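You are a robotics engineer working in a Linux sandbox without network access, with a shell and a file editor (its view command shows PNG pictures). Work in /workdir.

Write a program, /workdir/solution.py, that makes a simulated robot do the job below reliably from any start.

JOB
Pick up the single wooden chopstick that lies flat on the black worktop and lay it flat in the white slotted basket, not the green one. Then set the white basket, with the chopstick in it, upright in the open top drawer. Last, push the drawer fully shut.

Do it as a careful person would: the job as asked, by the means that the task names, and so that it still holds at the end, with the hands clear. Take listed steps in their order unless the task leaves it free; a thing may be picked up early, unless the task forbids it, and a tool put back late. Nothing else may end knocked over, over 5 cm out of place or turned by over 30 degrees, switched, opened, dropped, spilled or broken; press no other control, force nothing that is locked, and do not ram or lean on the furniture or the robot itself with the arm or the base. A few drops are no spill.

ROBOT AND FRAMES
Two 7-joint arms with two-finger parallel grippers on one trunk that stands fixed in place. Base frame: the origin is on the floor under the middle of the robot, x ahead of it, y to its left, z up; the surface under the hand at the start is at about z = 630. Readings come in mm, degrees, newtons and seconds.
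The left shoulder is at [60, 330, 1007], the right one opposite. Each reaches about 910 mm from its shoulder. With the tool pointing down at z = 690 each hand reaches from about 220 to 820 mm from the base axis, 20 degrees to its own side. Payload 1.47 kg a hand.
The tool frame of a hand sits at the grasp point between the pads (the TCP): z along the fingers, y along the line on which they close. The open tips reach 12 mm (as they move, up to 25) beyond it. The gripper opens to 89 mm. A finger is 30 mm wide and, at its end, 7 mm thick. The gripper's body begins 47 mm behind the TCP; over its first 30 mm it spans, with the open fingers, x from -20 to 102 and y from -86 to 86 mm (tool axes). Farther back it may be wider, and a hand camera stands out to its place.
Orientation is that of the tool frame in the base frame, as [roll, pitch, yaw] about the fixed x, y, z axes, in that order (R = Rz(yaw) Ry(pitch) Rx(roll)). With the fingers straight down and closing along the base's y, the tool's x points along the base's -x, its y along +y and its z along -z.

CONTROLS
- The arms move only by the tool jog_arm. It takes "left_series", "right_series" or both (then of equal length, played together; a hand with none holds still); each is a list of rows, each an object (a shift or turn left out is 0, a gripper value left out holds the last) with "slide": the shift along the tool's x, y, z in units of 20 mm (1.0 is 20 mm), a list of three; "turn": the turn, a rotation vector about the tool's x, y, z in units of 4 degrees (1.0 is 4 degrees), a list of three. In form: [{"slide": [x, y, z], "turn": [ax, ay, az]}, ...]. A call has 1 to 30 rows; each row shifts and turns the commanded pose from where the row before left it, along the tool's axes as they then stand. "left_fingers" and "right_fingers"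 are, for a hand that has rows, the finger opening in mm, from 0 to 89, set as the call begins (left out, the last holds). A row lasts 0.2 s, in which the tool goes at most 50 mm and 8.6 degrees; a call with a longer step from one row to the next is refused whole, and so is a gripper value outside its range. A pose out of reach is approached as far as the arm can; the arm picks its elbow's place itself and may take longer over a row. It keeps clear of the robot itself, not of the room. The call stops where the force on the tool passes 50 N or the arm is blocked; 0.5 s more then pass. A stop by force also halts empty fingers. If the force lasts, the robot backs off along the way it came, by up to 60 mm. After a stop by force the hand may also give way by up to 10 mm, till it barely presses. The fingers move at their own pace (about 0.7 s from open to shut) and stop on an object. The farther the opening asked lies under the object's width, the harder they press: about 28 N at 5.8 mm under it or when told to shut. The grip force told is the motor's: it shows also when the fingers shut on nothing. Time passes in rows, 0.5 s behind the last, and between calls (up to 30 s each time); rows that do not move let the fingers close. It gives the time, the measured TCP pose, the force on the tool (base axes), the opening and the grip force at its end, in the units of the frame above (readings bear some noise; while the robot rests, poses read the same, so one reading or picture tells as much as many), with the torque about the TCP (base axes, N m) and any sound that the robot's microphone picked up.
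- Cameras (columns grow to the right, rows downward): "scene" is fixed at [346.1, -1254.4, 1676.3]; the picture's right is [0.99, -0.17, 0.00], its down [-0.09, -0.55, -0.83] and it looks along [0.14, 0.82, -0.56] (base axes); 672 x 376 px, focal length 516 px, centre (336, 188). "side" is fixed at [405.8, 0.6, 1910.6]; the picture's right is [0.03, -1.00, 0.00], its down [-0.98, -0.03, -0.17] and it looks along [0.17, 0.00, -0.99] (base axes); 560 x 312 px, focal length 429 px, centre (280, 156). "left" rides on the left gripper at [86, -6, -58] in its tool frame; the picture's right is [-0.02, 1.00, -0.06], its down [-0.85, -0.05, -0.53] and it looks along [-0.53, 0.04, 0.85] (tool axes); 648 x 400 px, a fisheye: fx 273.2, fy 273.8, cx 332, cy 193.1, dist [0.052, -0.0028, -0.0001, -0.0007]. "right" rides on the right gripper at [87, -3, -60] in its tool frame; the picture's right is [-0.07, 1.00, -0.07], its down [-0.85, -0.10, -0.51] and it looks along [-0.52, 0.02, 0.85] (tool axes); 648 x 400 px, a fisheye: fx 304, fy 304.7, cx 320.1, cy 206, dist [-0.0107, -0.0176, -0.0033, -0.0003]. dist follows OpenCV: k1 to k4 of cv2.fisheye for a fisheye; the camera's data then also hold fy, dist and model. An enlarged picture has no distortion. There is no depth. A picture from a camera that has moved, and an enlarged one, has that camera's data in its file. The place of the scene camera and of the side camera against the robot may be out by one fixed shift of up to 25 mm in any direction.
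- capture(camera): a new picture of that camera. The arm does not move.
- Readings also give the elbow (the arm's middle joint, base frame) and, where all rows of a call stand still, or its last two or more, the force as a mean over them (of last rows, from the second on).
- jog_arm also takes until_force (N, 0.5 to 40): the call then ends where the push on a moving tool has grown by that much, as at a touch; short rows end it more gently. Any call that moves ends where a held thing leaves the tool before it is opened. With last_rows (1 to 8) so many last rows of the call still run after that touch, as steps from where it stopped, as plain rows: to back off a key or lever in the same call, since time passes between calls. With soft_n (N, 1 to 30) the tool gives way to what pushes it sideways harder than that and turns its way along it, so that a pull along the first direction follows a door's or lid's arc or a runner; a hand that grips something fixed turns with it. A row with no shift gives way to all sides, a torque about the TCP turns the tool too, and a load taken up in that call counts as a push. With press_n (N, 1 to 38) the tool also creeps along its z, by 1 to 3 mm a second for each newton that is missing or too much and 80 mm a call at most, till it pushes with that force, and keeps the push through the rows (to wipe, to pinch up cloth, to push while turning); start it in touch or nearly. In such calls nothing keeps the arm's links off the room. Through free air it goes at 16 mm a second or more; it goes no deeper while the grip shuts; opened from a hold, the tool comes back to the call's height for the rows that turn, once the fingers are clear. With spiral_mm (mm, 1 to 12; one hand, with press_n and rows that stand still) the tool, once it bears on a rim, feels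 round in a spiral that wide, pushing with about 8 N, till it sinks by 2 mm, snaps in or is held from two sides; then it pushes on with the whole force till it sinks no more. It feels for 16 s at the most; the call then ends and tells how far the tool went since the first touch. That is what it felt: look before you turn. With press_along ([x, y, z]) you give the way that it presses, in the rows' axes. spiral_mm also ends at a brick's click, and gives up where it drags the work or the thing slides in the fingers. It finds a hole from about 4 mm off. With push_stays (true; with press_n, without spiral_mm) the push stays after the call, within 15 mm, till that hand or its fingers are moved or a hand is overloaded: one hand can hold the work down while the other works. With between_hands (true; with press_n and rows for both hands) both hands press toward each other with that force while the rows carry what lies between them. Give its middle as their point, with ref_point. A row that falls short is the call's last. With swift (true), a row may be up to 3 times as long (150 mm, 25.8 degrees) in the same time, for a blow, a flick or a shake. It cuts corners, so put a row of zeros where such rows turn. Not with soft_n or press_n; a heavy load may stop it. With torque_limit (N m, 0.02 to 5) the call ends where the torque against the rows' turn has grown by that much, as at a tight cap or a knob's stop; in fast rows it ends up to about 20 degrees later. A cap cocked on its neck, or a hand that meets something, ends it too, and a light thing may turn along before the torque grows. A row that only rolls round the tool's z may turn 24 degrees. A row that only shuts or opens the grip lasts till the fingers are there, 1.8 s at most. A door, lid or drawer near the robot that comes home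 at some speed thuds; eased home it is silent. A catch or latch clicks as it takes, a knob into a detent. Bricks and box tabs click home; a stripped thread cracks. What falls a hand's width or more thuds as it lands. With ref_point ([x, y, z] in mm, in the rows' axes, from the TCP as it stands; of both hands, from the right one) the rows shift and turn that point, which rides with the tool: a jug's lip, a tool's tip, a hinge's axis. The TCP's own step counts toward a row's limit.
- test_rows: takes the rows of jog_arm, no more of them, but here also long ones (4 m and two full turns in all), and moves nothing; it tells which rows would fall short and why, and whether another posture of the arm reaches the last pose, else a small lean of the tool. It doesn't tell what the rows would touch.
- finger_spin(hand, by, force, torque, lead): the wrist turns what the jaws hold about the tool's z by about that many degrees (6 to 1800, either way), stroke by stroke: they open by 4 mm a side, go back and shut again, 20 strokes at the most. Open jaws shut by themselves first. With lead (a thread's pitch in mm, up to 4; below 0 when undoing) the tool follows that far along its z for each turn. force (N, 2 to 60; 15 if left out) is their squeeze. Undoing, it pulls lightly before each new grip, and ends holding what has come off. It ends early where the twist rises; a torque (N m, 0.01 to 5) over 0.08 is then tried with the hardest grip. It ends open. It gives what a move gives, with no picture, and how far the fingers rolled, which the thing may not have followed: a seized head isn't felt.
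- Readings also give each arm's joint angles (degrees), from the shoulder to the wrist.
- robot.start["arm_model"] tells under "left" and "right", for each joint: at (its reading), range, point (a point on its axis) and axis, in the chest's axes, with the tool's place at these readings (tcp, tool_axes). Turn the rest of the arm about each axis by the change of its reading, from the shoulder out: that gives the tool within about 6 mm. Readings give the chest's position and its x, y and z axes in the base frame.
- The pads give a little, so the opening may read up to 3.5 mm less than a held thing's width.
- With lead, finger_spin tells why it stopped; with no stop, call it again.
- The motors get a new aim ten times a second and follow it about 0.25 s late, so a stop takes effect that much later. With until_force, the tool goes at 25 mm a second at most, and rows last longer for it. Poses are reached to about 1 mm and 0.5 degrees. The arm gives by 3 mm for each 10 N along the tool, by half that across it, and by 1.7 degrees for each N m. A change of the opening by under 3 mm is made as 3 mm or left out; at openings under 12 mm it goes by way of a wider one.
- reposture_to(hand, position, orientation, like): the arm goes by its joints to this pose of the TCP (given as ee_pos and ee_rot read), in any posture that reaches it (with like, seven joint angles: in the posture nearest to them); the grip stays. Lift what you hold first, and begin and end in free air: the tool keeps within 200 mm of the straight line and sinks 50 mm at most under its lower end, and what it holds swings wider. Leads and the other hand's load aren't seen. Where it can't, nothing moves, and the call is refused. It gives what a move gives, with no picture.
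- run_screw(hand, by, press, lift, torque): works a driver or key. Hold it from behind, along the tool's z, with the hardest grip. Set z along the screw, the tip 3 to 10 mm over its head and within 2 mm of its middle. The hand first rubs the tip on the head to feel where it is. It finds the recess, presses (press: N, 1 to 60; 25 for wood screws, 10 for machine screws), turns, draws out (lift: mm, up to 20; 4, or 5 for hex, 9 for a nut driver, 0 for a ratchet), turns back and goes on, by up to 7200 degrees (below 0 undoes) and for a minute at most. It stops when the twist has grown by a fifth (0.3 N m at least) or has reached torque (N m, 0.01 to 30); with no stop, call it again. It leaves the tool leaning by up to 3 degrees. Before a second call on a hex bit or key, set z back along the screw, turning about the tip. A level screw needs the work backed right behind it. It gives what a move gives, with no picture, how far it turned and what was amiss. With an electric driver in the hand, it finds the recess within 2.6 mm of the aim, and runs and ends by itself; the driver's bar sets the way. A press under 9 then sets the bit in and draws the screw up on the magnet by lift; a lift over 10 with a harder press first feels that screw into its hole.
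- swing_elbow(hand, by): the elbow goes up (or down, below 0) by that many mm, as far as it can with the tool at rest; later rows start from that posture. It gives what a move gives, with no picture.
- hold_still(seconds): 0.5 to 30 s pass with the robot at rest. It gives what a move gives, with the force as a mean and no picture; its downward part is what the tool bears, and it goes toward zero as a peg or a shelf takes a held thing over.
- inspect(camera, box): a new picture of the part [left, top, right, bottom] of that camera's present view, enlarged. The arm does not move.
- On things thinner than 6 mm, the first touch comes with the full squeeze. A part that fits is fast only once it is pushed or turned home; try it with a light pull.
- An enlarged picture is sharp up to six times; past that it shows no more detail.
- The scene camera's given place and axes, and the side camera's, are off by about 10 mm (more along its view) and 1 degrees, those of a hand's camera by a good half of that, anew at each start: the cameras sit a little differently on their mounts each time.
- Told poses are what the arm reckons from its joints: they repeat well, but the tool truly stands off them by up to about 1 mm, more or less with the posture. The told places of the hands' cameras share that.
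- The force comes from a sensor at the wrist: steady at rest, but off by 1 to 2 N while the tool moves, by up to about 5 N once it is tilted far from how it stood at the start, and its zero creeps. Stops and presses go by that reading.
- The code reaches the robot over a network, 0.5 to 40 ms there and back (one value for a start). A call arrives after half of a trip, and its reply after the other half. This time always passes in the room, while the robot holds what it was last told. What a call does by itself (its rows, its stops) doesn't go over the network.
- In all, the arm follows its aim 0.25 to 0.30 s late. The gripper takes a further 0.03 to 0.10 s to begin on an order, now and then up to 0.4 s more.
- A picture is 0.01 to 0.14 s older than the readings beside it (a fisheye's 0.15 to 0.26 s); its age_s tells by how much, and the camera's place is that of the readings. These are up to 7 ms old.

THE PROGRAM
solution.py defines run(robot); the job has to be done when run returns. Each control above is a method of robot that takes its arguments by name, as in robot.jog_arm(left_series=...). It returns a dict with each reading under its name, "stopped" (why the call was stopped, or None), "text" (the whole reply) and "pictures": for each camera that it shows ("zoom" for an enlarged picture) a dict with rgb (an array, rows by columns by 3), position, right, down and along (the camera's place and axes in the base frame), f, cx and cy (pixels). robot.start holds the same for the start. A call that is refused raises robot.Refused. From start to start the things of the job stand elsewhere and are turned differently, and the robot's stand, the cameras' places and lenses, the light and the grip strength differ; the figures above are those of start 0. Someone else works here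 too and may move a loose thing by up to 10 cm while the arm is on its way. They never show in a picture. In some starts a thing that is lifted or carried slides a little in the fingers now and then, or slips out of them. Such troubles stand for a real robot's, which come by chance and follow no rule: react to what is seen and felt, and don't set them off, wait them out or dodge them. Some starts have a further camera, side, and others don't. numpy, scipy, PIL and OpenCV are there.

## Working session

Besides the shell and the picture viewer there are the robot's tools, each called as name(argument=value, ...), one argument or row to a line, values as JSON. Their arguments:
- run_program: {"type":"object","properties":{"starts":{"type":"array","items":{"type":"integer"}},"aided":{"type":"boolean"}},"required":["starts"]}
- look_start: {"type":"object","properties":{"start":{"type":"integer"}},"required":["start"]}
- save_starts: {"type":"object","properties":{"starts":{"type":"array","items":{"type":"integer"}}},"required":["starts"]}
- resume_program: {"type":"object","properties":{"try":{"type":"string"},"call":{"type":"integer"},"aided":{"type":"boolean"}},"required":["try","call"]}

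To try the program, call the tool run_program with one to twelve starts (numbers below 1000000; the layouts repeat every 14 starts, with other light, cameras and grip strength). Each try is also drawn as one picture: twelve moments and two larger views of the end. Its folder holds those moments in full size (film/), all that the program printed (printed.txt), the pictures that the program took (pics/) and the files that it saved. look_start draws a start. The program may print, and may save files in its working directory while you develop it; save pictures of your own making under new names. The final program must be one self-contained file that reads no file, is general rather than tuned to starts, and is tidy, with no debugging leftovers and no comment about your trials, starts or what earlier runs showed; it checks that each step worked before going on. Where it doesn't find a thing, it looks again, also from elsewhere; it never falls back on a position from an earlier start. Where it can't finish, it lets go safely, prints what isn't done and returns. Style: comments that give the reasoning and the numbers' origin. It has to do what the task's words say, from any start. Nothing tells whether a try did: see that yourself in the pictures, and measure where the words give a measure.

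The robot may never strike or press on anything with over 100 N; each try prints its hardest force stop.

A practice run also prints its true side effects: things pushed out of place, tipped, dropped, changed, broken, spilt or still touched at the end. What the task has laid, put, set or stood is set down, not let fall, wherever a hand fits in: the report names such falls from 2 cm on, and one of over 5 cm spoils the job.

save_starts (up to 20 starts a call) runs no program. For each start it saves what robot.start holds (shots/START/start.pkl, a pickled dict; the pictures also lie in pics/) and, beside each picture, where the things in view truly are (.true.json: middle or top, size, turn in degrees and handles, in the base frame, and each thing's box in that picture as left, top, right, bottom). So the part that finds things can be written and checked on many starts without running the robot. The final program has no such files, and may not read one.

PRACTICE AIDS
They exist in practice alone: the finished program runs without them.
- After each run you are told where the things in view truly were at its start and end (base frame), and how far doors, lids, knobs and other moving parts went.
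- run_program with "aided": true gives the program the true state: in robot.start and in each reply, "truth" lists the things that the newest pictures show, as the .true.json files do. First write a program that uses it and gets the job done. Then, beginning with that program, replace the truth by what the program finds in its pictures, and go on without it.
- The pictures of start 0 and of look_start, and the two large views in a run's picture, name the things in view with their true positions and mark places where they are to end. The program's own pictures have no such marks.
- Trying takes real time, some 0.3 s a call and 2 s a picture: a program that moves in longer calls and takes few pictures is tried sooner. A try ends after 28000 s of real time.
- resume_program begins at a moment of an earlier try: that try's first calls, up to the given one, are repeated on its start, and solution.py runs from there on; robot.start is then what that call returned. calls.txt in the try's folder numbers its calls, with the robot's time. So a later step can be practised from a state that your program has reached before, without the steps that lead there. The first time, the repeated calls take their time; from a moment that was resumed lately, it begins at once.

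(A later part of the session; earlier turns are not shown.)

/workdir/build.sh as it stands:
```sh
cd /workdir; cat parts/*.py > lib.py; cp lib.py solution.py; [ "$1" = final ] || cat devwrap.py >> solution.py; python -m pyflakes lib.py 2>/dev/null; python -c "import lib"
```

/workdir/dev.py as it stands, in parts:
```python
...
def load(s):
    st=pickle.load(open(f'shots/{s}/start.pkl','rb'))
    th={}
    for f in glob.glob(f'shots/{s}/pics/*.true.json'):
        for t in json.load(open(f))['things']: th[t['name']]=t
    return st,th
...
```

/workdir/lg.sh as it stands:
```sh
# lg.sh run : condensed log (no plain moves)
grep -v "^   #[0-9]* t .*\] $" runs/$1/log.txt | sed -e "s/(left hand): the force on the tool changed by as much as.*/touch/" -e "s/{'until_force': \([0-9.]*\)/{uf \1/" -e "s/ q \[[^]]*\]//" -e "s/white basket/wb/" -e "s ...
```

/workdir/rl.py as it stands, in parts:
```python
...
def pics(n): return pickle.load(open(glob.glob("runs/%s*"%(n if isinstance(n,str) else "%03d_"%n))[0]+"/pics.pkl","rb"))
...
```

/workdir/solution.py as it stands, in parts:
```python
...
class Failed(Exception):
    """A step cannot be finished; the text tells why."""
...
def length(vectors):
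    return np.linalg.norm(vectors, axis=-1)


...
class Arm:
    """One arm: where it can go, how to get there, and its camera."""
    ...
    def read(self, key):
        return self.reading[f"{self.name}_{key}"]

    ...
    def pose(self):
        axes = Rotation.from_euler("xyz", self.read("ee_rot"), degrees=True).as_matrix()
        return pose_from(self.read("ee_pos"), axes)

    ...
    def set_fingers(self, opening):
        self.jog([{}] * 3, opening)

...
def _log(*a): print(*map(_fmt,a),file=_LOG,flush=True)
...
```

run_program(
  starts=[12,20,21,22,23,24,25,27,29,40],
  aided=true,
)

```text
start 12: the program ran to its end; ended at 214 s after 94 calls; force stops 0; side effects: none; picture: runs/024_start12/film.png
truly, at the start (base frame, mm): chopstick middle [850.0, 308.0, 855.0], turned 81.0 degrees; white basket top [768.0, 29.0, 855.0], turned 66.0 degrees; slotted basket middle [765.0, 31.0, 875.0], turned 66.0 degrees; top drawer inside top [603.0, -305.0, 631.0], turned -90.0 degrees; top drawer middle [593.0, -305.0, 665.0], slid to 261.6 (shut 0.0, open 420.0)
truly, at the end (base frame, mm): chopstick middle [813.0, -224.0, 638.0], turned 88.0 degrees; slotted basket middle [794.0, -225.0, 655.0], turned 89.0 degrees; top drawer middle [854.0, -307.0, 665.0], slid to -0.0 (shut 0.0, open 420.0)
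truly, parts that move: top drawer slides from 0 (shut) to 420 (open) mm: 261.6 at the start, 0 to 261.6 on the way, -0 at the end; kitchen scale tare button slides from 0 (shut) to 2 (open) mm: -0 at the start, -0 to -0 on the way, -0 at the end; middle drawer slides from 0 (shut) to 420 (open) mm: 0 at the start, 0 to 0 on the way, 0 at the end
Done: the chopstick is in the white basket, and that is in the shut drawer.

start 20: the program ran to its end; ended at 173 s after 77 calls; force stops 0; side effects: none; picture: runs/024_start20/film.png
truly, at the start (base frame, mm): chopstick middle [754.0, 427.0, 851.0], turned -82.0 degrees; white basket top [792.0, 22.0, 851.0], turned 176.0 degrees; slotted basket middle [791.0, 19.0, 871.0], turned 176.0 degrees; top drawer inside top [646.0, -249.0, 627.0], turned -88.0 degrees; top drawer middle [635.0, -249.0, 661.0], slid to 280.0 (shut 0.0, open 420.0)
truly, at the end (base frame, mm): chopstick middle [813.0, -164.0, 634.0], turned 93.0 degrees; slotted basket middle [797.0, -165.0, 651.0], turned 91.0 degrees; top drawer middle [915.0, -239.0, 661.0], slid to -0.0 (shut 0.0, open 420.0)
truly, parts that move: top drawer slides from 0 (shut) to 420 (open) mm: 280 at the start, 0 to 280 on the way, -0 at the end; kitchen scale tare button slides from 0 (shut) to 2 (open) mm: -0 at the start, -0 to -0 on the way, -0 at the end
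Done: the chopstick is in the white basket, and that is in the shut drawer.

start 21: the program ran to its end; ended at 175 s after 75 calls; force stops 0; side effects: none; picture: runs/024_start21/film.png
truly, at the start (base frame, mm): chopstick middle [749.0, 530.0, 860.0], turned 157.0 degrees; white basket top [791.0, 227.0, 860.0], turned -157.0 degrees; slotted basket middle [793.0, 224.0, 881.0], turned -157.0 degrees; top drawer inside top [660.0, -271.0, 637.0], turned -91.0 degrees; top drawer middle [650.0, -271.0, 670.0], slid to 254.6 (shut 0.0, open 420.0)
truly, at the end (base frame, mm): chopstick middle [796.0, -270.0, 644.0], turned 92.0 degrees; slotted basket middle [787.0, -272.0, 660.0], turned 89.0 degrees; top drawer middle [904.0, -274.0, 670.0], slid to -0.0 (shut 0.0, open 420.0)
truly, parts that move: top drawer slides from 0 (shut) to 420 (open) mm: 254.6 at the start, 0 to 254.6 on the way, -0 at the end; kitchen scale tare button slides from 0 (shut) to 2 (open) mm: -0 at the start, -0 to -0 on the way, -0 at the end; middle drawer slides from 0 (shut) to 420 (open) mm: 0 at the start, 0 to 0 on the way, 0 at the end
Done: the chopstick is in the white basket, and that is in the shut drawer.

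start 22: the program ran to its end; ended at 157 s after 73 calls; force stops 0; side effects: none; picture: runs/024_start22/film.png
truly, at the start (base frame, mm): chopstick middle [708.0, 196.0, 851.0], turned 164.0 degrees; white basket top [652.0, -79.0, 852.0], turned -85.0 degrees; slotted basket middle [656.0, -78.0, 872.0], turned -85.0 degrees; top drawer inside top [535.0, -276.0, 628.0], turned -95.0 degrees; top drawer middle [525.0, -275.0, 662.0], slid to 280.0 (shut 0.0, open 420.0)
truly, at the end (base frame, mm): chopstick middle [773.0, -264.0, 635.0], turned 86.0 degrees; slotted basket middle [767.0, -264.0, 652.0], turned -94.0 degrees; top drawer middle [804.0, -297.0, 662.0], slid to -0.0 (shut 0.0, open 420.0)
truly, parts that move: top drawer slides from 0 (shut) to 420 (open) mm: 280 at the start, 0 to 280 on the way, -0 at the end; kitchen scale tare button slides from 0 (shut) to 2 (open) mm: -0 at the start, -0 to -0 on the way, -0 at the end
Done: the chopstick is in the white basket, and that is in the shut drawer.

start 23: the program ran to its end; ended at 173 s after 76 calls; force stops 0; side effects: none; picture: runs/024_start23/film.png
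truly, at the start (base frame, mm): chopstick middle [360.0, 797.0, 846.0], turned -121.0 degrees; white basket top [531.0, 570.0, 847.0], turned -25.0 degrees; slotted basket middle [532.0, 573.0, 867.0], turned -25.0 degrees; top drawer inside top [653.0, 147.0, 623.0], turned -52.0 degrees; top drawer middle [644.0, 140.0, 657.0], slid to 304.0 (shut 0.0, open 420.0)
truly, at the end (base frame, mm): chopstick middle [829.0, 277.0, 630.0], turned 129.0 degrees; slotted basket middle [823.0, 274.0, 647.0], turned -51.0 degrees; top drawer middle [884.0, 327.0, 657.0], slid to -0.0 (shut 0.0, open 420.0)
truly, parts that move: top drawer slides from 0 (shut) to 420 (open) mm: 304 at the start, 0 to 304 on the way, -0 at the end; kitchen scale tare button slides from 0 (shut) to 2 (open) mm: -0 at the start, -0 to -0 on the way, -0 at the end; middle drawer slides from 0 (shut) to 420 (open) mm: 0 at the start, 0 to 0 on the way, 0 at the end
Done: the chopstick is in the white basket, and that is in the shut drawer.

start 24: the program ran to its end; ended at 164 s after 72 calls; force stops 0; side effects: none; picture: runs/024_start24/film.png
truly, at the start (base frame, mm): chopstick middle [857.0, 317.0, 850.0], turned 178.0 degrees; white basket top [757.0, -104.0, 851.0], turned -32.0 degrees; slotted basket middle [759.0, -101.0, 871.0], turned -32.0 degrees; top drawer inside top [612.0, -300.0, 627.0], turned -89.0 degrees; top drawer middle [601.0, -300.0, 661.0], slid to 269.3 (shut 0.0, open 420.0)
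truly, at the end (base frame, mm): chopstick middle [762.0, -296.0, 634.0], turned 93.0 degrees; slotted basket middle [761.0, -298.0, 651.0], turned -89.0 degrees; top drawer middle [870.0, -295.0, 661.0], slid to -0.0 (shut 0.0, open 420.0)
truly, parts that move: top drawer slides from 0 (shut) to 420 (open) mm: 269.3 at the start, 0 to 269.3 on the way, -0 at the end; kitchen scale tare button slides from 0 (shut) to 2 (open) mm: -0 at the start, -0 to -0 on the way, -0 at the end
Done: the chopstick is in the white basket, and that is in the shut drawer.

start 25: the program ran to its end; ended at 163 s after 73 calls; force stops 0; side effects: none; picture: runs/024_start25/film.png
truly, at the start (base frame, mm): chopstick middle [763.0, 504.0, 845.0], turned -16.0 degrees; white basket top [749.0, -95.0, 845.0], turned -52.0 degrees; slotted basket middle [752.0, -92.0, 865.0], turned -52.0 degrees; top drawer inside top [594.0, -323.0, 621.0], turned -91.0 degrees; top drawer middle [583.0, -323.0, 655.0], slid to 280.0 (shut 0.0, open 420.0)
truly, at the end (base frame, mm): chopstick middle [829.0, -329.0, 629.0], turned -92.0 degrees; slotted basket middle [819.0, -328.0, 645.0], turned -91.0 degrees; top drawer middle [863.0, -328.0, 655.0], slid to -0.0 (shut 0.0, open 420.0)
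truly, parts that move: top drawer slides from 0 (shut) to 420 (open) mm: 280 at the start, -0 to 280 on the way, -0 at the end; kitchen scale tare button slides from 0 (shut) to 2 (open) mm: -0 at the start, -0 to -0 on the way, -0 at the end; middle drawer slides from 0 (shut) to 420 (open) mm: 0 at the start, 0 to 0 on the way, 0 at the end
Done: the chopstick is in the white basket, and that is in the shut drawer.

start 27: the program ran to its end; ended at 179 s after 75 calls; force stops 0; side effects: none; picture: runs/024_start27/film.png
truly, at the start (base frame, mm): chopstick middle [732.0, 389.0, 844.0], turned -57.0 degrees; white basket top [691.0, 204.0, 845.0], turned 171.0 degrees; slotted basket middle [690.0, 200.0, 865.0], turned 171.0 degrees; top drawer inside top [549.0, -307.0, 621.0], turned -88.0 degrees; top drawer middle [539.0, -307.0, 655.0], slid to 297.9 (shut 0.0, open 420.0)
truly, at the end (base frame, mm): chopstick middle [786.0, -241.0, 628.0], turned 91.0 degrees; slotted basket middle [778.0, -241.0, 645.0], turned 91.0 degrees; top drawer middle [836.0, -298.0, 655.0], slid to -0.0 (shut 0.0, open 420.0)
truly, parts that move: top drawer slides from 0 (shut) to 420 (open) mm: 297.9 at the start, 0 to 297.9 on the way, -0 at the end; kitchen scale tare button slides from 0 (shut) to 2 (open) mm: -0 at the start, -0 to -0 on the way, -0 at the end
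Done: the chopstick is in the white basket, and that is in the shut drawer.

start 29: the program ran to its end; ended at 177 s after 76 calls; force stops 0; side effects: none; picture: runs/024_start29/film.png
truly, at the start (base frame, mm): chopstick middle [803.0, 350.0, 845.0], turned 89.0 degrees; white basket top [731.0, 93.0, 845.0], turned -171.0 degrees; slotted basket middle [732.0, 89.0, 865.0], turned -171.0 degrees; top drawer inside top [586.0, -288.0, 621.0], turned -92.0 degrees; top drawer middle [575.0, -288.0, 655.0], slid to 280.0 (shut 0.0, open 420.0)
truly, at the end (base frame, mm): chopstick middle [817.0, -295.0, 629.0], turned -91.0 degrees; slotted basket middle [805.0, -294.0, 645.0], turned 88.0 degrees; top drawer middle [855.0, -297.0, 655.0], slid to -0.0 (shut 0.0, open 420.0)
truly, parts that move: top drawer slides from 0 (shut) to 420 (open) mm: 280 at the start, 0 to 280 on the way, -0 at the end; kitchen scale tare button slides from 0 (shut) to 2 (open) mm: -0 at the start, -0 to -0 on the way, -0 at the end; middle drawer slides from 0 (shut) to 420 (open) mm: 0 at the start, 0 to 0 on the way, 0 at the end
Done: the chopstick is in the white basket, and that is in the shut drawer.

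start 40: the program ran to its end; ended at 199 s after 86 calls; force stops 0; side effects: none; picture: runs/024_start40/film.png
truly, at the start (base frame, mm): chopstick middle [850.0, 308.0, 855.0], turned 81.0 degrees; white basket top [768.0, 29.0, 855.0], turned 66.0 degrees; slotted basket middle [765.0, 31.0, 875.0], turned 66.0 degrees; top drawer inside top [603.0, -305.0, 631.0], turned -90.0 degrees; top drawer middle [593.0, -305.0, 665.0], slid to 261.6 (shut 0.0, open 420.0)
truly, at the end (base frame, mm): chopstick middle [813.0, -227.0, 638.0], turned 89.0 degrees; slotted basket middle [796.0, -229.0, 655.0], turned 90.0 degrees; top drawer middle [854.0, -307.0, 665.0], slid to -0.0 (shut 0.0, open 420.0)
truly, parts that move: top drawer slides from 0 (shut) to 420 (open) mm: 261.6 at the start, 0 to 261.6 on the way, -0 at the end; kitchen scale tare button slides from 0 (shut) to 2 (open) mm: -0 at the start, -0 to -0 on the way, -0 at the end; middle drawer slides from 0 (shut) to 420 (open) mm: 0 at the start, 0 to 0 on the way, 0 at the end
Done: the chopstick is in the white basket, and that is in the shut drawer.
```

```bash
cd /workdir && python ev.py 024
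```

```text
024_start12 t5 nudge_stick H(0,1,-80)r-11.0 t5 H(0,1,-80)r-11.0 t0 t0 -82 -81 t-0 -81.5 B(90,1,0,0) d2/1 d1/0 d1/0 t1 click
024_start20 H(-28,-1,0)r-4.5 t0 t0 -0.50 -1 t1 -1 B(270,-1,-20,-20) d3/1 d1/1(q0.53) d1/1 t-0 click
024_start21 H(-20,-1,0)r0 t3 0.50 0.50 t0 1 B(180,-1,0,0) d3/0 d0/0(q0.38) d0/0 t-2 click
024_start22 H(-20,-1,0)r0 t1 1 2 t-0 1.50 B(90,1,0,0) d5/0 d0/0 d1/1 t1 click
024_start23 H(0,-1,0)r0 t1 1.50 2 t-0 1 B(270,-1,0,0) d3/0 d2/0 d0/0 t-0 click
024_start24 H(-28,-1,-40)r0 t1 -41 -41 t-0 -41 B(0,-1,0,0) d1/1 d0/0(q0.49) d8/1 t-2 click
024_start25 H(-20,1,-80)r0 t4 -80.5 -80.5 t-0 -81 B(90,1,-20,-20) d1/0 d0/0 d0/0 t-0 click
024_start27 H(0,-1,0)r0 t-1 0 1 t-0 -0.50 B(90,1,0,0) d2/1 d1/0 d0/0 t-1 click
024_start29 H(0,1,-80)r-11.0 t1 t-0 -81 -81.5 t2 -82.5 B(270,1,0,-20) d2/0 d7/0 d1/0 t-1 click
024_start40 t1 nudge_stick H(0,1,-80)r-11.0 t1 t-0 -80 -80 t-0 -80.5 B(90,1,-20,0) d2/0 d1/0 d1/0 t0 click
```

```bash
cd /workdir && cp -r parts keep/parts_024; for s in 29 24 22 21; do echo == $s; sh lg.sh 024_start$s 150 | sed -n '/hover_over_basket/,/basket_is_stowed/p' | sed 's/(chopstick[^)]*))//' | grep -v "^find\|^basket_is"; done; sh lg.sh 024_start12 | grep PIC | sed 's/(chopstick[^)]*))//' | head -12
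```

```text
== 29
hover_over_basket -> (BasketGrip(270,1,0,-20),Pose([730.1  39.3 887.5],368.6,8.3,-20))
   #48 PIC 8  (wb,[732.  90. 875.],-171.0,) tilt (1,0)
see_held_basket ->  exp B(731.0,91.8,870.8,8.6,-0.19,0.01,0.46) got B(731.2,89.6,870.4,8.7,-0.19,0.44,0.46) q 0.80
   #53 PIC 9  (wb,[ 524. -283.  869.],88.0,) tilt (1)
see_held_basket ->  exp B(523.2,-282.6,871.2,-91.7,-0.11,0.04,0.46) got B(524.4,-282.5,864.2,-91.8,-0.11,-0.30,0.46) q 0.71
   #58 PIC 10  (wb,[ 522. -283.  656.],88.0,) tilt (1)
see_held_basket ->  exp B(522.3,-282.7,651.2,-91.9,-0.10,0.00,0.46) got B(522.2,-282.5,651.9,-91.9,-0.10,-0.16,0.46) q 0.74
   #61 t 124.0 l 30 {uf 6.0} [ 473.1 -273.3  673.6] F [-0.2  0.2 -0.1] o 3.0 {'stopped': 'row 23 touch
touch_down -> -0.58
   #67 PIC 11  (wb,[ 524. -285.  625.],88.0,) tilt (0)
== 24
hover_over_basket -> (BasketGrip(0,-1,0,0),Pose([640.  -31.2 888.5],57.9,-8.3,0))
   #45 PIC 8  (wb,[ 756. -102.  878.],-32.0,) tilt (1,0)
see_held_basket ->  exp B(756.6,-103.6,874.7,148.0,0.00,-0.30,0.10) got B(756.1,-102.8,873.7,148.1,-0.72,-0.30,0.10) q 0.78
   #49 PIC 9  (wb,[ 487. -301.  880.],-89.0,) tilt (1)
see_held_basket ->  exp B(485.9,-300.9,875.4,91.2,-0.22,-0.00,0.10) got B(485.9,-300.9,875.4,91.2,-0.22,-0.00,0.10) q 0.49
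   #54 PIC 10  (wb,[ 484. -302.  654.],-89.0,) tilt (1)
see_held_basket ->  exp B(484.1,-301.6,656.8,90.8,-0.02,-0.20,0.10) got B(483.7,-302.5,648.6,90.8,0.63,-0.20,0.10) q 0.73
   #57 t 112.0 l 30 {uf 6.0} [ 482.4 -165.2  675.1] F [0.2 0.4 1. ] o 2.70 {'stopped': 'row 23 touch
touch_down -> -2.46
   #63 PIC 11  (wb,[ 487. -303.  631.],-89.0,) tilt (0)
== 22
hover_over_basket -> (BasketGrip(90,1,0,0),Pose([597.3 -88.3 891.3],275.7,8.3,0))
   #45 PIC 8  (wb,[646. -79. 882.],-85.0,) tilt (0,0)
see_held_basket ->  exp B(649.0,-82.6,878.5,95.6,,1.93) got B(643.9,-82.6,880.3,95.6,0.00,0.19,1.93) q 0.78
   #49 PIC 9  (wb,[ 481. -240.  879.],-94.0,) tilt (0)
see_held_basket ->  exp B(478.3,-243.0,877.8,86.2,-0.20,0.09,1.93) got B(478.0,-243.1,877.5,86.2,-0.20,-0.18,1.93) q 0.69
   #54 PIC 10  (wb,[ 481. -239.  660.],-95.0,) tilt (0)
see_held_basket ->  exp B(477.4,-242.4,658.8,85.7,-0.10,0.32,1.93) got B(477.7,-241.9,658.1,85.8,-0.10,-0.41,1.93) q 0.67
   #57 t 106.2 l 30 {uf 6.0} [ 430.9 -240.9  671.2] F [0.2 0.1 0.6] o 2.80 {'stopped': 'row 19 touch
touch_down -> 1.15
   #63 PIC 11  (wb,[ 481. -241.  632.],-94.0,) tilt (0)
== 21
hover_over_basket -> (BasketGrip(180,-1,0,0),Pose([663.8 172.8 899.7],112.8,-8.3,0))
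   #46 PIC 8  (wb,[789. 225. 888.],-157.0,) tilt (1,0)
see_held_basket ->  exp B(790.8,225.6,885.5,22.7,0.00,0.30,0.31) got B(790.2,223.3,884.1,22.8,0.40,0.30,0.31) q 0.77
   #51 PIC 9  (wb,[ 529. -269.  891.],89.0,) tilt (1)
see_held_basket ->  exp B(527.5,-270.0,887.3,-91.1,-0.30,-0.10,0.31) got B(527.5,-270.0,887.3,-91.1,-0.30,-0.10,0.31) q 0.38
   #56 PIC 10  (wb,[ 532. -270.  671.],89.0,) tilt (1)
see_held_basket ->  exp B(529.8,-270.8,666.7,-90.6,0.30,0.10,0.31) got B(530.1,-270.7,666.5,-90.6,-0.03,0.10,0.31) q 0.80
   #60 t 124.2 l 30 {uf 6.0} [ 534.1 -133.2  679.6] F [0.  0.4 0.6] o 2.90 {'stopped': 'row 22 touch
touch_down -> -1.89
   #66 PIC 11  (wb,[ 533. -270.  640.],89.0,) tilt (0)
   #5 PIC 0  (wb,[768.  29. 855.],66.0,) tilt (0,0)
   #15 PIC 1 (wb,[768.  29. 855.],66.0,) tilt (0,0)
   #18 PIC 2 (wb,[768.  29. 855.],66.0,) tilt (0,0)
   #26 PIC 3 (wb,[768.  29. 855.],66.0,) tilt (0,0)
   #38 PIC 4 (wb,[768.  29. 855.],66.0,) tilt (0,0)
   #41 PIC 5 (wb,[768.  29. 855.],66.0,) tilt (0,0)
   #47 PIC 6 (wb,[768.  29. 855.],66.0,) tilt (0,0)
   #54 PIC 7 (wb,[768.  29. 855.],66.0,) tilt (0,0)
   #57 PIC 8 (wb,[768.  29. 855.],66.0,) tilt (0)
   #60 PIC 9 (wb,[768.  29. 855.],66.0,) tilt (0,0)
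   #66 PIC 10 (wb,[766.  29. 886.],65.0,) tilt (0,0)
   #70 PIC 11 (wb,[ 530. -224.  885.],89.0,) tilt (1)
```

```bash
cd /workdir && cat > inj.py <<'E'

# ======== DEV ONLY: fault injection
_follow=Arm.follow; _F={'stick':NSTICK,'basket':NBASKET}
def _fo(s,poses,opening=None,until_force=None):
    if 'rng' not in _F: _F['rng']=np.random.default_rng(int(sum(s.robot.start['pictures']['left']['rgb'][100].ravel().astype(int))))
    o=s.read('opening'); kind='stick' if 4.5<o<9 else 'basket' if 1.2<o<4.5 else None
    if kind and _F[kind]>0 and length((poses[-1].place-s.pose.place)[:2])>100:
        _F[kind]-=1; n=int(len(poses)*_F['rng'].uniform(*FRAC))+1
        _follow(s,poses[:n]); s.set_fingers(14); s.set_fingers(0); _log('INJECT',kind,n,len(poses))
        raise Failed('injected drop of the '+kind)
    return _follow(s,poses,opening,until_force)
Arm.follow=_fo
E
sh build.sh; (echo "NSTICK,NBASKET,FRAC=2,0,(0.5,0.9)"; cat inj.py) >> solution.py
```

```text
(no output)
```

run_program(
  starts=[28,30,32,35,36,37],
  aided=true,
)

```text
start 28: the program ran to its end; ended at 215 s after 103 calls; force stops 0; side effects: chopstick was dropped, not set down; chopstick was let fall 6 cm into its place; picture: runs/025_start28/film.png
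truly, at the start (base frame, mm): chopstick middle [784.0, 301.0, 853.0], turned -28.0 degrees; white basket top [702.0, 18.0, 853.0], turned -99.0 degrees; slotted basket middle [706.0, 18.0, 874.0], turned -99.0 degrees; top drawer inside top [558.0, -400.0, 630.0], turned -96.0 degrees; top drawer middle [548.0, -399.0, 663.0], slid to 280.0 (shut 0.0, open 420.0)
truly, at the end (base frame, mm): chopstick middle [822.0, -360.0, 637.0], turned -95.0 degrees; slotted basket middle [791.0, -360.0, 653.0], turned -95.0 degrees; top drawer middle [826.0, -426.0, 663.0], slid to -0.0 (shut 0.0, open 420.0)
truly, parts that move: top drawer slides from 0 (shut) to 420 (open) mm: 280 at the start, 0 to 280 on the way, -0 at the end; kitchen scale tare button slides from 0 (shut) to 2 (open) mm: -0 at the start, -0 to -0 on the way, -0 at the end
Trouble: injected drop of the stick.
Trouble: the left arm was stopped: stopped in row 11 (left hand): the held thing left the tool; the commanded pose is now the measured one.
Done: the chopstick is in the white basket, and that is in the shut drawer.

start 30: the program ran to its end; ended at 454 s after 220 calls; force stops 0; side effects: chopstick was dropped, not set down; chopstick was let fall 6 cm into its place; picture: runs/025_start30/film.png
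truly, at the start (base frame, mm): chopstick middle [170.0, 944.0, 844.0], turned -67.0 degrees; white basket top [379.0, 684.0, 845.0], turned 108.0 degrees; slotted basket middle [376.0, 683.0, 865.0], turned 108.0 degrees; top drawer inside top [657.0, 256.0, 621.0], turned -40.0 degrees; top drawer middle [650.0, 248.0, 655.0], slid to 280.0 (shut 0.0, open 420.0); kitchen scale tare button middle [228.0, 966.0, 860.0], slid to -0.0 (shut 0.0, open 2.0)
truly, at the end (base frame, mm): chopstick middle [369.0, 693.0, 854.0], turned -70.0 degrees; white basket top [379.0, 684.0, 845.0], turned 108.0 degrees; slotted basket middle [376.0, 683.0, 865.0], turned 108.0 degrees; top drawer inside top [657.0, 256.0, 621.0], turned -40.0 degrees; top drawer middle [650.0, 248.0, 655.0], slid to 280.0 (shut 0.0, open 420.0); slotted basket middle [572.0, 849.0, 865.0], turned -37.0 degrees; chopstick middle [823.0, 636.0, 923.0], turned -40.0 degrees; cutlery holder middle [812.0, 668.0, 903.0], turned -40.0 degrees; chopstick middle [829.0, 648.0, 926.0], turned -39.0 degrees; chopstick middle [835.0, 649.0, 924.0], turned -40.0 degrees; chopstick middle [840.0, 659.0, 928.0], turned -40.0 degrees; chopstick middle [829.0, 641.0, 924.0], turned 142.0 degrees; kitchen scale middle [306.0, 1032.0, 850.0], turned -82.0 degrees; chopstick middle [846.0, 669.0, 927.0], turned -40.0 degrees; chopstick middle [835.0, 655.0, 928.0], turned 139.0 degrees
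truly, parts that move: top drawer slides from 0 (shut) to 420 (open) mm: 280 at the start, 280 to 280 on the way, 280 at the end; kitchen scale tare button slides from 0 (shut) to 2 (open) mm: -0 at the start, -0 to -0 on the way, -0 at the end
Trouble: injected drop of the stick.
Trouble: the chopstick did not stay in its place.
Trouble: the chopstick did not stay in its place.
Trouble: the chopstick did not stay in its place.
Trouble: the chopstick did not stay in its place.
Trouble: the chopstick did not stay in its place.
Trouble: the chopstick did not stay in its place.
Trouble: the chopstick did not stay in its place.
Trouble: the chopstick did not stay in its place.
Trouble: the chopstick did not stay in its place.
Not done: the chopstick does not lie in the white basket; the basket is not in the drawer; the drawer is not shut.

start 32: the program ran to its end; ended at 528 s after 248 calls; force stops 0; side effects: chopstick doesn't lie flat; picture: runs/025_start32/film.png
truly, at the start (base frame, mm): chopstick middle [417.0, 789.0, 843.0], turned -82.0 degrees; white basket top [678.0, 387.0, 844.0], turned -74.0 degrees; slotted basket middle [681.0, 388.0, 864.0], turned -74.0 degrees; top drawer inside top [695.0, 145.0, 620.0], turned -51.0 degrees; top drawer middle [687.0, 138.0, 654.0], slid to 294.7 (shut 0.0, open 420.0)
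truly, at the end (base frame, mm): chopstick middle [660.0, 410.0, 883.0], turned -74.0 degrees; white basket top [638.0, 516.0, 844.0], turned -77.0 degrees; slotted basket middle [641.0, 517.0, 864.0], turned -77.0 degrees; top drawer inside top [695.0, 145.0, 620.0], turned -51.0 degrees; top drawer middle [687.0, 138.0, 654.0], slid to 294.7 (shut 0.0, open 420.0); chopstick middle [940.0, 497.0, 923.0], turned -51.0 degrees; chopstick middle [947.0, 501.0, 923.0], turned 131.0 degrees; chopstick middle [948.0, 507.0, 926.0], turned -49.0 degrees; chopstick middle [954.0, 507.0, 924.0], turned -51.0 degrees; chopstick middle [955.0, 513.0, 927.0], turned 129.0 degrees; cutlery holder middle [935.0, 530.0, 903.0], turned -51.0 degrees; chopstick middle [961.0, 516.0, 928.0], turned -51.0 degrees; chopstick middle [965.0, 519.0, 922.0], turned 129.0 degrees; chopstick middle [969.0, 524.0, 926.0], turned -51.0 degrees; slotted basket middle [732.0, 752.0, 864.0], turned -48.0 degrees
truly, parts that move: top drawer slides from 0 (shut) to 420 (open) mm: 294.7 at the start, 294.7 to 294.7 on the way, 294.7 at the end; kitchen scale tare button slides from 0 (shut) to 2 (open) mm: -0 at the start, -0 to -0 on the way, -0 at the end
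Trouble: injected drop of the stick.
Trouble: injected drop of the stick.
Trouble: the chopstick hung askew in the fingers.
Trouble: the basket was no longer there.
Trouble: the chopstick did not stay in its place.
Trouble: the chopstick did not stay in its place.
Trouble: the chopstick did not stay in its place.
Trouble: the chopstick did not stay in its place.
Trouble: the chopstick did not stay in its place.
Trouble: the chopstick did not stay in its place.
Not done: the chopstick does not lie in the white basket; the basket is not in the drawer; the drawer is not shut.

start 35: the program ran to its end; ended at 172 s after 73 calls; force stops 0; side effects: chopstick was dropped, not set down; chopstick was let fall 7 cm into its place; picture: runs/025_start35/film.png
truly, at the start (base frame, mm): chopstick middle [749.0, 530.0, 860.0], turned 157.0 degrees; white basket top [791.0, 227.0, 860.0], turned -157.0 degrees; slotted basket middle [793.0, 224.0, 881.0], turned -157.0 degrees; top drawer inside top [660.0, -271.0, 637.0], turned -91.0 degrees; top drawer middle [650.0, -271.0, 670.0], slid to 254.6 (shut 0.0, open 420.0)
truly, at the end (base frame, mm): chopstick middle [792.0, -280.0, 644.0], turned 91.0 degrees; slotted basket middle [779.0, -280.0, 660.0], turned 90.0 degrees; top drawer middle [904.0, -274.0, 670.0], slid to -0.0 (shut 0.0, open 420.0)
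truly, parts that move: top drawer slides from 0 (shut) to 420 (open) mm: 254.6 at the start, -0 to 254.6 on the way, -0 at the end; kitchen scale tare button slides from 0 (shut) to 2 (open) mm: -0 at the start, -0 to -0 on the way, -0 at the end
Trouble: injected drop of the stick.
Done: the chopstick is in the white basket, and that is in the shut drawer.

start 36: the program ran to its end; ended at 198 s after 95 calls; force stops 0; side effects: chopstick was let fall 4 cm into its place; picture: runs/025_start36/film.png
truly, at the start (base frame, mm): chopstick middle [708.0, 196.0, 851.0], turned 164.0 degrees; white basket top [652.0, -79.0, 852.0], turned -85.0 degrees; slotted basket middle [656.0, -78.0, 872.0], turned -85.0 degrees; top drawer inside top [535.0, -276.0, 628.0], turned -95.0 degrees; top drawer middle [525.0, -275.0, 662.0], slid to 280.0 (shut 0.0, open 420.0)
truly, at the end (base frame, mm): chopstick middle [769.0, -277.0, 635.0], turned 86.0 degrees; slotted basket middle [761.0, -278.0, 652.0], turned -95.0 degrees; top drawer middle [804.0, -297.0, 662.0], slid to -0.0 (shut 0.0, open 420.0)
truly, parts that move: top drawer slides from 0 (shut) to 420 (open) mm: 280 at the start, 0 to 280 on the way, -0 at the end; kitchen scale tare button slides from 0 (shut) to 2 (open) mm: -0 at the start, -0 to -0 on the way, -0 at the end; middle drawer slides from 0 (shut) to 420 (open) mm: 0 at the start, 0 to 0 on the way, 0 at the end
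Trouble: injected drop of the stick.
Done: the chopstick is in the white basket, and that is in the shut drawer.

start 37: the program ran to its end; ended at 277 s after 164 calls; force stops 0; side effects: chopstick doesn't lie flat; picture: runs/025_start37/film.png
truly, at the start (base frame, mm): chopstick middle [360.0, 797.0, 846.0], turned -121.0 degrees; white basket top [531.0, 570.0, 847.0], turned -25.0 degrees; slotted basket middle [532.0, 573.0, 867.0], turned -25.0 degrees; top drawer inside top [653.0, 147.0, 623.0], turned -52.0 degrees; top drawer middle [644.0, 140.0, 657.0], slid to 304.0 (shut 0.0, open 420.0)
truly, at the end (base frame, mm): chopstick middle [513.0, 604.0, 873.0], turned 161.0 degrees; white basket top [532.0, 572.0, 847.0], turned -25.0 degrees; slotted basket middle [533.0, 575.0, 867.0], turned -25.0 degrees; top drawer inside top [653.0, 147.0, 623.0], turned -52.0 degrees; top drawer middle [644.0, 140.0, 657.0], slid to 304.0 (shut 0.0, open 420.0); slotted basket middle [710.0, 759.0, 867.0], turned -49.0 degrees; kitchen scale tare button middle [518.0, 982.0, 862.0], slid to -0.0 (shut 0.0, open 2.0)
truly, parts that move: top drawer slides from 0 (shut) to 420 (open) mm: 304 at the start, 304 to 304 on the way, 304 at the end; kitchen scale tare button slides from 0 (shut) to 2 (open) mm: -0 at the start, -0 to -0 on the way, -0 at the end
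Trouble: injected drop of the stick.
Trouble: injected drop of the stick.
Trouble: the chopstick was no longer there.
Trouble: the chopstick was no longer there.
Trouble: the chopstick hung askew in the fingers.
Trouble: the chopstick was no longer there.
Trouble: the chopstick was no longer there.
Trouble: the chopstick was no longer there.
Trouble: the chopstick was no longer there.
Trouble: the chopstick did not stay in its place.
Not done: the chopstick does not lie in the white basket; the basket is not in the drawer; the drawer is not shut.
```

```bash
cd /workdir && python ev.py 025
```

```text
025_start28 H(0,1,-80)r0 t2 -80.5 [injected drop of the stick] B(90,1,0,-20) d18/0 [ row 11 (left hand): the held thing left the tool;] B(90,1,-20,-20) d1/0 d0/0 d13/7 t-0 click
025_start30 H(0,-1,0)r0 t1 -1 [injected drop of the stick] [the chopstick did not stay in its place] [the chopstick did not stay in its place] [the chopstick did not stay in its place] [the chopstick did not stay in its place] [the chopstick did not stay in its place] [the chopstick did not stay in its place] [the chopstick did not stay in its place] [the chopstick did not stay in its place] [the chopstick did not stay in its place]
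025_start32 H(0,-1,0)r0 t-0 1.50 [injected drop of the stick] H(0,-1,-20)r0 t-0 -19.5 [injected drop of the stick] H(-10,-1,0)r4.5 t0 t0 12 t-1 [the chopstick hung askew in the fingers] H(0,1,40)r4.0 t-0 t-0 41.5 41.5 41 t38 [the basket was no longer there] [the chopstick did not stay in its place] [the chopstick did not stay in its place] [the chopstick did not stay in its place] [the chopstick did not stay in its place] [the chopstick did not stay in its place] [the chopstick did not stay in its place]
025_start35 H(-20,-1,0)r0 t-1 1 [injected drop of the stick] B(180,-1,0,0) d2/0 d0/0(q0.20) d9/0 t-0 click
025_start36 H(-20,-1,0)r0 t1 1 [injected drop of the stick] H(-10,-1,-40)r0 t1 -41 -41 t-0 -40.5 B(90,1,0,0) d2/0 d1/0 d3/1(q0.57) t-0 click
025_start37 H(0,-1,0)r0 t3 -1 [injected drop of the stick] H(0,-1,-20)r0 t0 -19 [injected drop of the stick] [the chopstick was no longer there] [the chopstick was no longer there] H(-28,-1,-60)r7.5 t0 t-0 -65 t-1 [the chopstick hung askew in the fingers] [the chopstick was no longer there] [the chopstick was no longer there] [the chopstick was no longer there] [the chopstick was no longer there] [the chopstick did not stay in its place]
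```

```bash
cd /workdir && sh lg.sh 025_start30 150 | sed -n '/INJECT/,$p' | head -24; echo; sh lg.sh 025_start37 150 | sed -n '/INJECT/,$p' | sed -n 14,40p; sh lg.sh 025_start28 150 | sed -n '/hover_over_basket/,$p' | sed 's/(chopstick[^)]*))//'| grep -v "^find" | head -32; python - <<'E'
import pickle,cv2,numpy as np
ims=[]
for r,i in(('30',4),('30',5),('37',6),('37',7)):
    P=pickle.load(open('runs/025_start%s/pics.pkl'%r,'rb')); im=np.ascontiguousarray(P[i]['pic']['rgb'][...,::-1]); cv2.putText(im,'%s/%d'%(r,i),(5,20),0,0.7,(0,255,255),2); ims.append(im)
cv2.imwrite('viz/a.png',np.vstack([np.hstack(ims[i:i+2]) for i in range(0,len(ims),2)]))
E
```

```text
INJECT stick 20 23
go_on FAILED injected drop of the stick
basket_is_stowed -> False
best_arm -> Choice(26.3,None,None)
   #25 PIC 3 (chopstick,[369. 693. 854.],-70.0,(843.0,865.0)) (wb,[379. 684. 845.],108.0,) tilt (0,0)
camera_shift -> [-8.8 -1.5  4.5]
find_white_basket -> B(380.7,681.3,841.0,109.0,,0.58) q 0.82
find_stick -> Stick([369.3 692.3 844.4],-69.0,1.03)
best_arm -> Choice(3.9,Pose([378.  674.2 870.7],111.0,4.2,0),StickGrip(0,-1,-20))
   #28 PIC 4 (chopstick,[369. 693. 854.],-70.0,(843.0,865.0)) (wb,[379. 684. 845.],108.0,) tilt (0,0)
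find_stick -> Stick([398.  617.  847.9],111.6,0.83)
best_arm -> Choice(3.7,Pose([398.4 616.  871.6],291.6,0,-10),StickGrip(-10,-1,0))
   #32 PIC 5 (chopstick,[369. 693. 854.],-70.0,(843.0,865.0)) (wb,[379. 684. 845.],108.0,) tilt (0,0)
find_stick -> Stick([362.6 705.7 847.9],-68.4,0.90)
best_arm -> Choice(3.9,Pose([371.4 687.7 870.7],111.6,4.2,0),StickGrip(0,-1,-20))
   #36 PIC 6 (chopstick,[369. 693. 854.],-70.0,(843.0,865.0)) (wb,[379. 684. 845.],108.0,) tilt (0,0)
find_stick -> Stick([369.  690.7 847.9],-68.6,0.85)
best_arm -> Choice(3.9,Pose([377.8 672.7 870.7],111.4,4.2,0),StickGrip(0,-1,-20))
   #39 PIC 7 (chopstick,[369. 693. 854.],-70.0,(843.0,865.0)) (wb,[379. 684. 845.],108.0,) tilt (0,0)
find_stick -> Stick([397.6 618.7 847.9],111.1,0.81)
best_arm -> Choice(3.7,Pose([390.4 637.3 869.4],291.1,0,0),StickGrip(0,-1,-20))
   #43 PIC 8 (chopstick,[369. 693. 854.],-70.0,(843.0,865.0)) (wb,[379. 684. 845.],108.0,) tilt (0,0)
find_stick -> Stick([362.7 707.1 847.9],-68.8,0.99)
best_arm -> Choice(3.9,Pose([371.4 689.  870.7],111.2,4.2,0),StickGrip(0,-1,-20))

touch_down -> 0.10
pinch_stick -> None 843.1 6.5
   #38 PIC 5 (wb,[531. 570. 847.],-25.0,) tilt (0,0)
held_offset -> -19.0
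INJECT stick 8 12
go_on FAILED injected drop of the stick
basket_is_stowed -> False
best_arm -> Choice(28.7,None,None)
   #46 PIC 6 (wb,[531. 570. 847.],-25.0,) tilt (0,0)
find_white_basket -> B(532.0,569.4,843.3,155.6,,0.68) q 0.83
find_stick -> Stick([513.  600.8 846.6],161.8,0.90)
best_arm -> Choice(6.8,Pose([474.6 611.8 872.8],341.8,4.0,0),StickGrip(0,-1,-40))
   #49 PIC 7 (wb,[531. 570. 847.],-25.0,) tilt (0,0)
find_stick -> Stick([399.7 648.5 850.1],-20.3,0.72)
best_arm -> Choice(4.6,Pose([324.8 676.4 868.1],-21.1,0,0),StickGrip(0,1,-80))
   #52 PIC 8 (wb,[531. 570. 847.],-25.0,) tilt (0,0)
find_stick -> None
hover_over_stick FAILED the chopstick was no longer there
go_on FAILED the chopstick was no longer there
basket_is_stowed -> False
best_arm -> Choice(28.7,None,None)
   #56 PIC 9 (wb,[531. 570. 847.],-25.0,) tilt (0,0)
find_white_basket -> B(531.9,569.5,843.3,155.6,,0.64) q 0.83
find_stick -> Stick([513.1 600.7 846.6],161.8,0.90)
best_arm -> Choice(6.7,Pose([474.6 611.7 872.8],341.8,4.0,0),StickGrip(0,-1,-40))
   #59 PIC 10 (wb,[531. 570. 847.],-25.0,) tilt (0,0)
find_stick -> Stick([400.5 648.1 850.1],-20.3,0.73)
hover_over_basket -> (BasketGrip(90,1,0,-20),Pose([653.1  35.7 896.6],260.6,8.3,-20))
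   #43 PIC 8  (wb,[703.  18. 866.],-99.0,) tilt (1,0)
see_held_basket ->  exp B(703.2,18.9,880.1,80.6,0.09,-0.00,0.69) got B(703.7,18.1,862.4,80.6,0.09,-0.40,0.69) q 0.78
   #45 t 86.2 l 17  [586.1 -75.1 944.5] F [-0.2 -0.1  0.7] o 0.00 {'stopped': 'row 11 (left hand): the held thing left the tool; the commanded '}
go_on FAILED the left arm was stopped: stopped in row 11 (left hand): the held thing left the tool; the commanded pose is now the measured one
   #49 PIC 9 (wb,[653. -49. 853.],-98.0,) tilt (0)
   #53 PIC 10 (wb,[653. -49. 853.],-98.0,) tilt (0)
   #57 PIC 11 (wb,[653. -49. 853.],-98.0,) tilt (0)
basket_is_stowed -> False
best_arm -> Choice(38.8,None,None)
   #61 PIC 12 (wb,[653. -49. 853.],-98.0,) tilt (0,0)
   #64 PIC 13 (wb,[653. -49. 853.],-98.0,) tilt (0,0)
see_basket -> True B(654.3,-47.0,850.1,81.9,,0.36) q 0.70
stick_is_in -> True
   #67 PIC 14 (wb,[653. -49. 853.],-98.0,) tilt (0)
measure_drawer -> None Kitchen(576.3,-399.3,850.1,-5.6,279.6)
best_arm -> Choice(2.47,Pose([606.6 -11.3 896.6],261.9,8.3,-20),BasketGrip(90,1,-20,-20))
   #70 PIC 15 (wb,[653. -49. 853.],-98.0,) tilt (0,0)
see_basket -> True B(653.9,-48.9,850.1,82.0,,0.52) q 0.82
hover_over_basket -> (BasketGrip(90,1,-20,-20),Pose([606.  -13.2 896.6],262.0,8.3,-20))
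   #76 PIC 16 (wb,[652. -49. 884.],-98.0,) tilt (0,0)
see_held_basket ->  exp B(653.9,-49.0,880.4,82.0,-0.00,-0.10,0.52) got B(652.8,-48.5,880.4,82.0,-0.00,-0.18,0.52) q 0.78
   #80 PIC 17 (wb,[ 503. -333.  885.],-96.0,) tilt (1)
see_held_basket ->  exp B(504.0,-332.1,881.4,84.0,0.03,0.52,0.52) got B(503.7,-332.4,881.5,83.9,0.03,0.77,0.52) q 0.70
   #85 PIC 18 (wb,[ 505. -328.  653.],-94.0,) tilt (8)
see_held_basket ->  exp B(504.2,-332.3,660.9,84.3,0.27,-0.15,0.52) got B(506.6,-327.4,649.1,85.4,0.24,-7.2,0.52) q 0.69
   #88 t 164.5 l 30 {uf 6.0} [ 457.1 -296.1  684.6] F [ 0.2 -0.3  1.4] o 2.70 {'stopped': 'row 24 touch
touch_down -> -0.48
   #94 PIC 19 (wb,[ 505. -332.  633.],-95.0,) tilt (0)
basket_is_stowed -> True
best_arm -> Choice(5.1,Pose([ 294.1 -130.7  782.5],-5.6,0,-20.0),(240,0))
   #100 t 202.1 l 29 {uf 40} [ 583.8 -157.9  759.5] F [ 0.9 -0.5 -1.3] o 0.00 {'heard': 'click'}
```

View /workdir/viz/a.png

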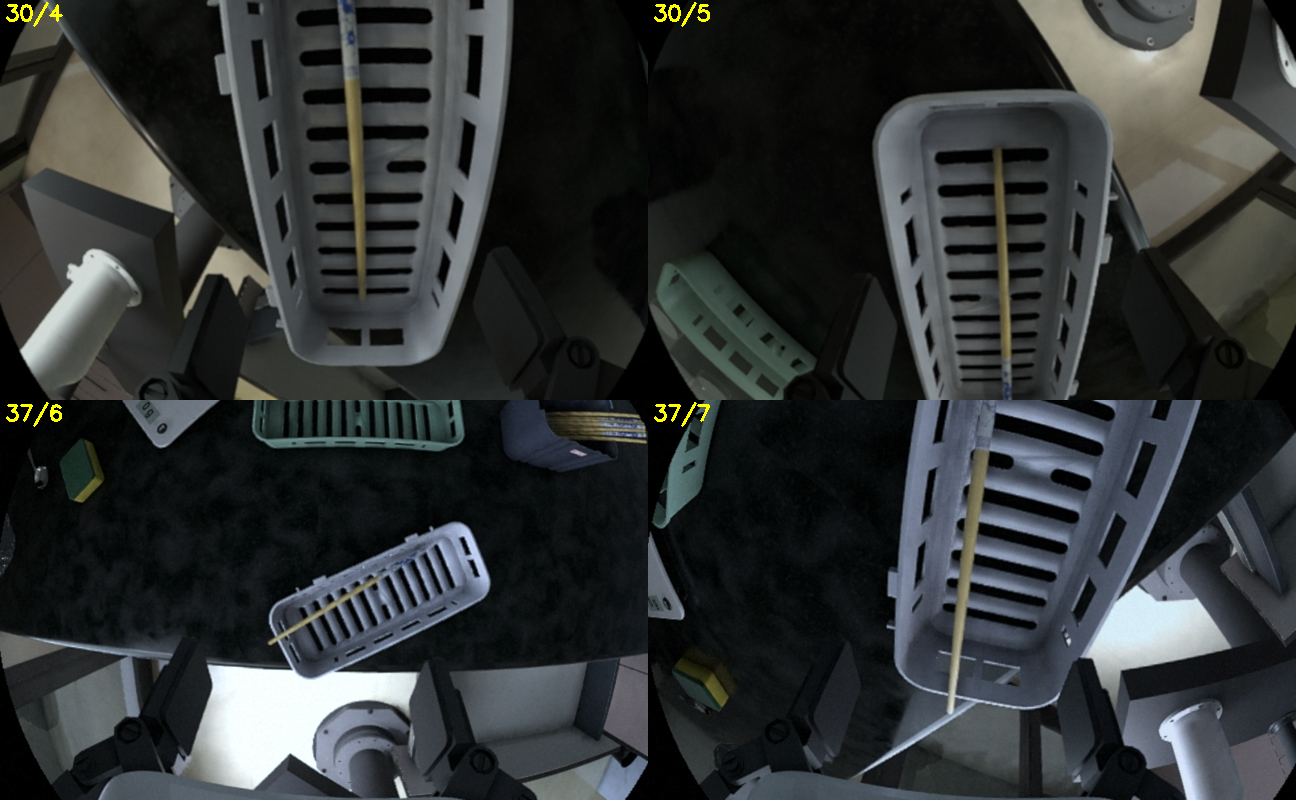

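```bash
cd /workdir && sh lg.sh 025_start36 150 | sed -n '/INJECT/,/stick_is_in/p' | grep -v "^best_arm\|^camera\|^basket_is"; echo; sh lg.sh 025_start32 150 | sed -n '/INJECT/,$p' | grep -v "^best_arm\|^camera\|^basket_is\|touch$" | sed -n 13,62p
```

```text
INJECT stick 18 23
go_on FAILED injected drop of the stick
   #25 PIC 3 (chopstick,[657. -49. 878.],104.0,(852.0,904.0)) (wb,[652. -79. 852.],-85.0,) tilt (0,0)
find_white_basket -> B(650.5,-81.3,847.9,95.0,,1.20) q 0.79
find_stick -> Stick([648.  -69.2 851.1],107.8,0.90)
   #28 PIC 4 (chopstick,[657. -49. 878.],104.0,(852.0,904.0)) (wb,[652. -79. 852.],-85.0,) tilt (0,0)
see_basket -> True B(651.8,-79.5,847.6,95.2,,0.41) q 0.81
find_stick -> Stick([656.8 -51.7 854.6],103.1,0.91)
stick_is_in -> False

INJECT stick 14 18
go_on FAILED injected drop of the stick
   #46 PIC 6 (chopstick,[661. 411. 870.],-75.0,(843.0,897.0)) (wb,[678. 387. 844.],-74.0,) tilt (0,0)
find_white_basket -> B(677.6,384.2,840.7,105.6,,1.06) q 0.86
find_stick -> Stick([668.8 393.1 843.9],-77.0,0.81)
   #49 PIC 7 (chopstick,[661. 411. 870.],-75.0,(843.0,897.0)) (wb,[678. 387. 844.],-74.0,) tilt (0,0)
see_basket -> True B(678.1,385.6,840.4,105.6,,0.58) q 0.86
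find_stick -> Stick([657.  419.3 847.4],-74.4,1.00)
stick_is_in -> False
   #52 PIC 8 (chopstick,[661. 411. 870.],-75.0,(843.0,897.0)) (wb,[678. 387. 844.],-74.0,) tilt (0,0)
find_stick -> Stick([660.3 401.3 847.4],-73.7,0.79)
   #55 PIC 9 (chopstick,[661. 411. 870.],-75.0,(843.0,897.0)) (wb,[678. 387. 844.],-74.0,) tilt (0,0)
find_stick -> Stick([660.1 403.3 847.4],-73.9,0.77)
hover_over_stick -> (StickGrip(-10,-1,0),Choice(0.88,Pose([661.5 404.8 872.5],106.1,4.5,-10),22.0))
touch_down -> 0.35
touch_down -> 0.04
pinch_stick -> None 840.7 6.7
   #67 PIC 10 (chopstick,[663. 396. 922.],-74.0,(911.0,934.0)) (wb,[676. 386. 844.],-73.0,) tilt (0,0)
held_offset -> 12.0
touch_down -> -0.95
go_on FAILED the chopstick hung askew in the fingers
   #78 PIC 11 (chopstick,[663. 397. 853.],-74.0,(842.0,865.0)) (wb,[676. 386. 844.],-73.0,) tilt (0,0)
find_white_basket -> B(675.0,383.8,841.0,106.7,,0.96) q 0.83
find_stick -> Stick([664.4 389.9 844.2],-74.8,0.90)
   #81 PIC 12 (chopstick,[663. 397. 853.],-74.0,(842.0,865.0)) (wb,[676. 386. 844.],-73.0,) tilt (0,0)
see_basket -> True B(675.4,385.4,840.7,106.6,,0.45) q 0.86
find_stick -> Stick([661.3 399.3 847.8],-74.2,1.01)
stick_is_in -> False
   #84 PIC 13 (chopstick,[663. 397. 853.],-74.0,(842.0,865.0)) (wb,[676. 386. 844.],-73.0,) tilt (0,0)
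find_stick -> Stick([684.5 319.5 847.7],106.0,0.69)
   #87 PIC 14 (chopstick,[663. 397. 853.],-74.0,(842.0,865.0)) (wb,[676. 386. 844.],-73.0,) tilt (0,0)
find_stick -> Stick([684.3 320.  847.7],106.2,0.68)
hover_over_stick -> (StickGrip(0,1,40),Choice(0.50,Pose([674.6 358.8 870.4],106.2,4.0,0),22.0))
touch_down -> -0.04
touch_down -> -0.05
pinch_stick -> None 840.7 6.1
   #99 PIC 15 (chopstick,[663. 398. 922.],-74.0,(911.0,934.0)) (wb,[671. 396. 874.],-74.0,) tilt (13,0)
held_offset -> 41.5
   #102 PIC 16 (chopstick,[652. 461. 923.],-73.0,(912.0,934.0)) (wb,[657. 451. 874.],-76.0,) tilt (13,0)
held_offset -> 41.5
find_white_basket -> None
see_basket -> False B(675.4,385.4,840.7,106.6,,0.45) q 0.16
   #105 PIC 17 (chopstick,[ 652.  461. 1043.],-73.0,(1032.0,1054.0)) (wb,[644. 495. 937.],-78.0,) tilt (46,0)
held_offset -> 41.0
find_white_basket -> None
see_basket -> False B(675.4,385.4,840.7,106.6,,0.45) q 0.14
touch_down -> 37.6
go_on FAILED the basket was no longer there
   #113 PIC 18 (chopstick,[660. 410. 883.],-74.0,(844.0,922.0)) (wb,[638. 516. 844.],-77.0,) tilt (0,0)
find_white_basket -> B(637.5,514.3,840.9,103.0,,0.89) q 0.86
```

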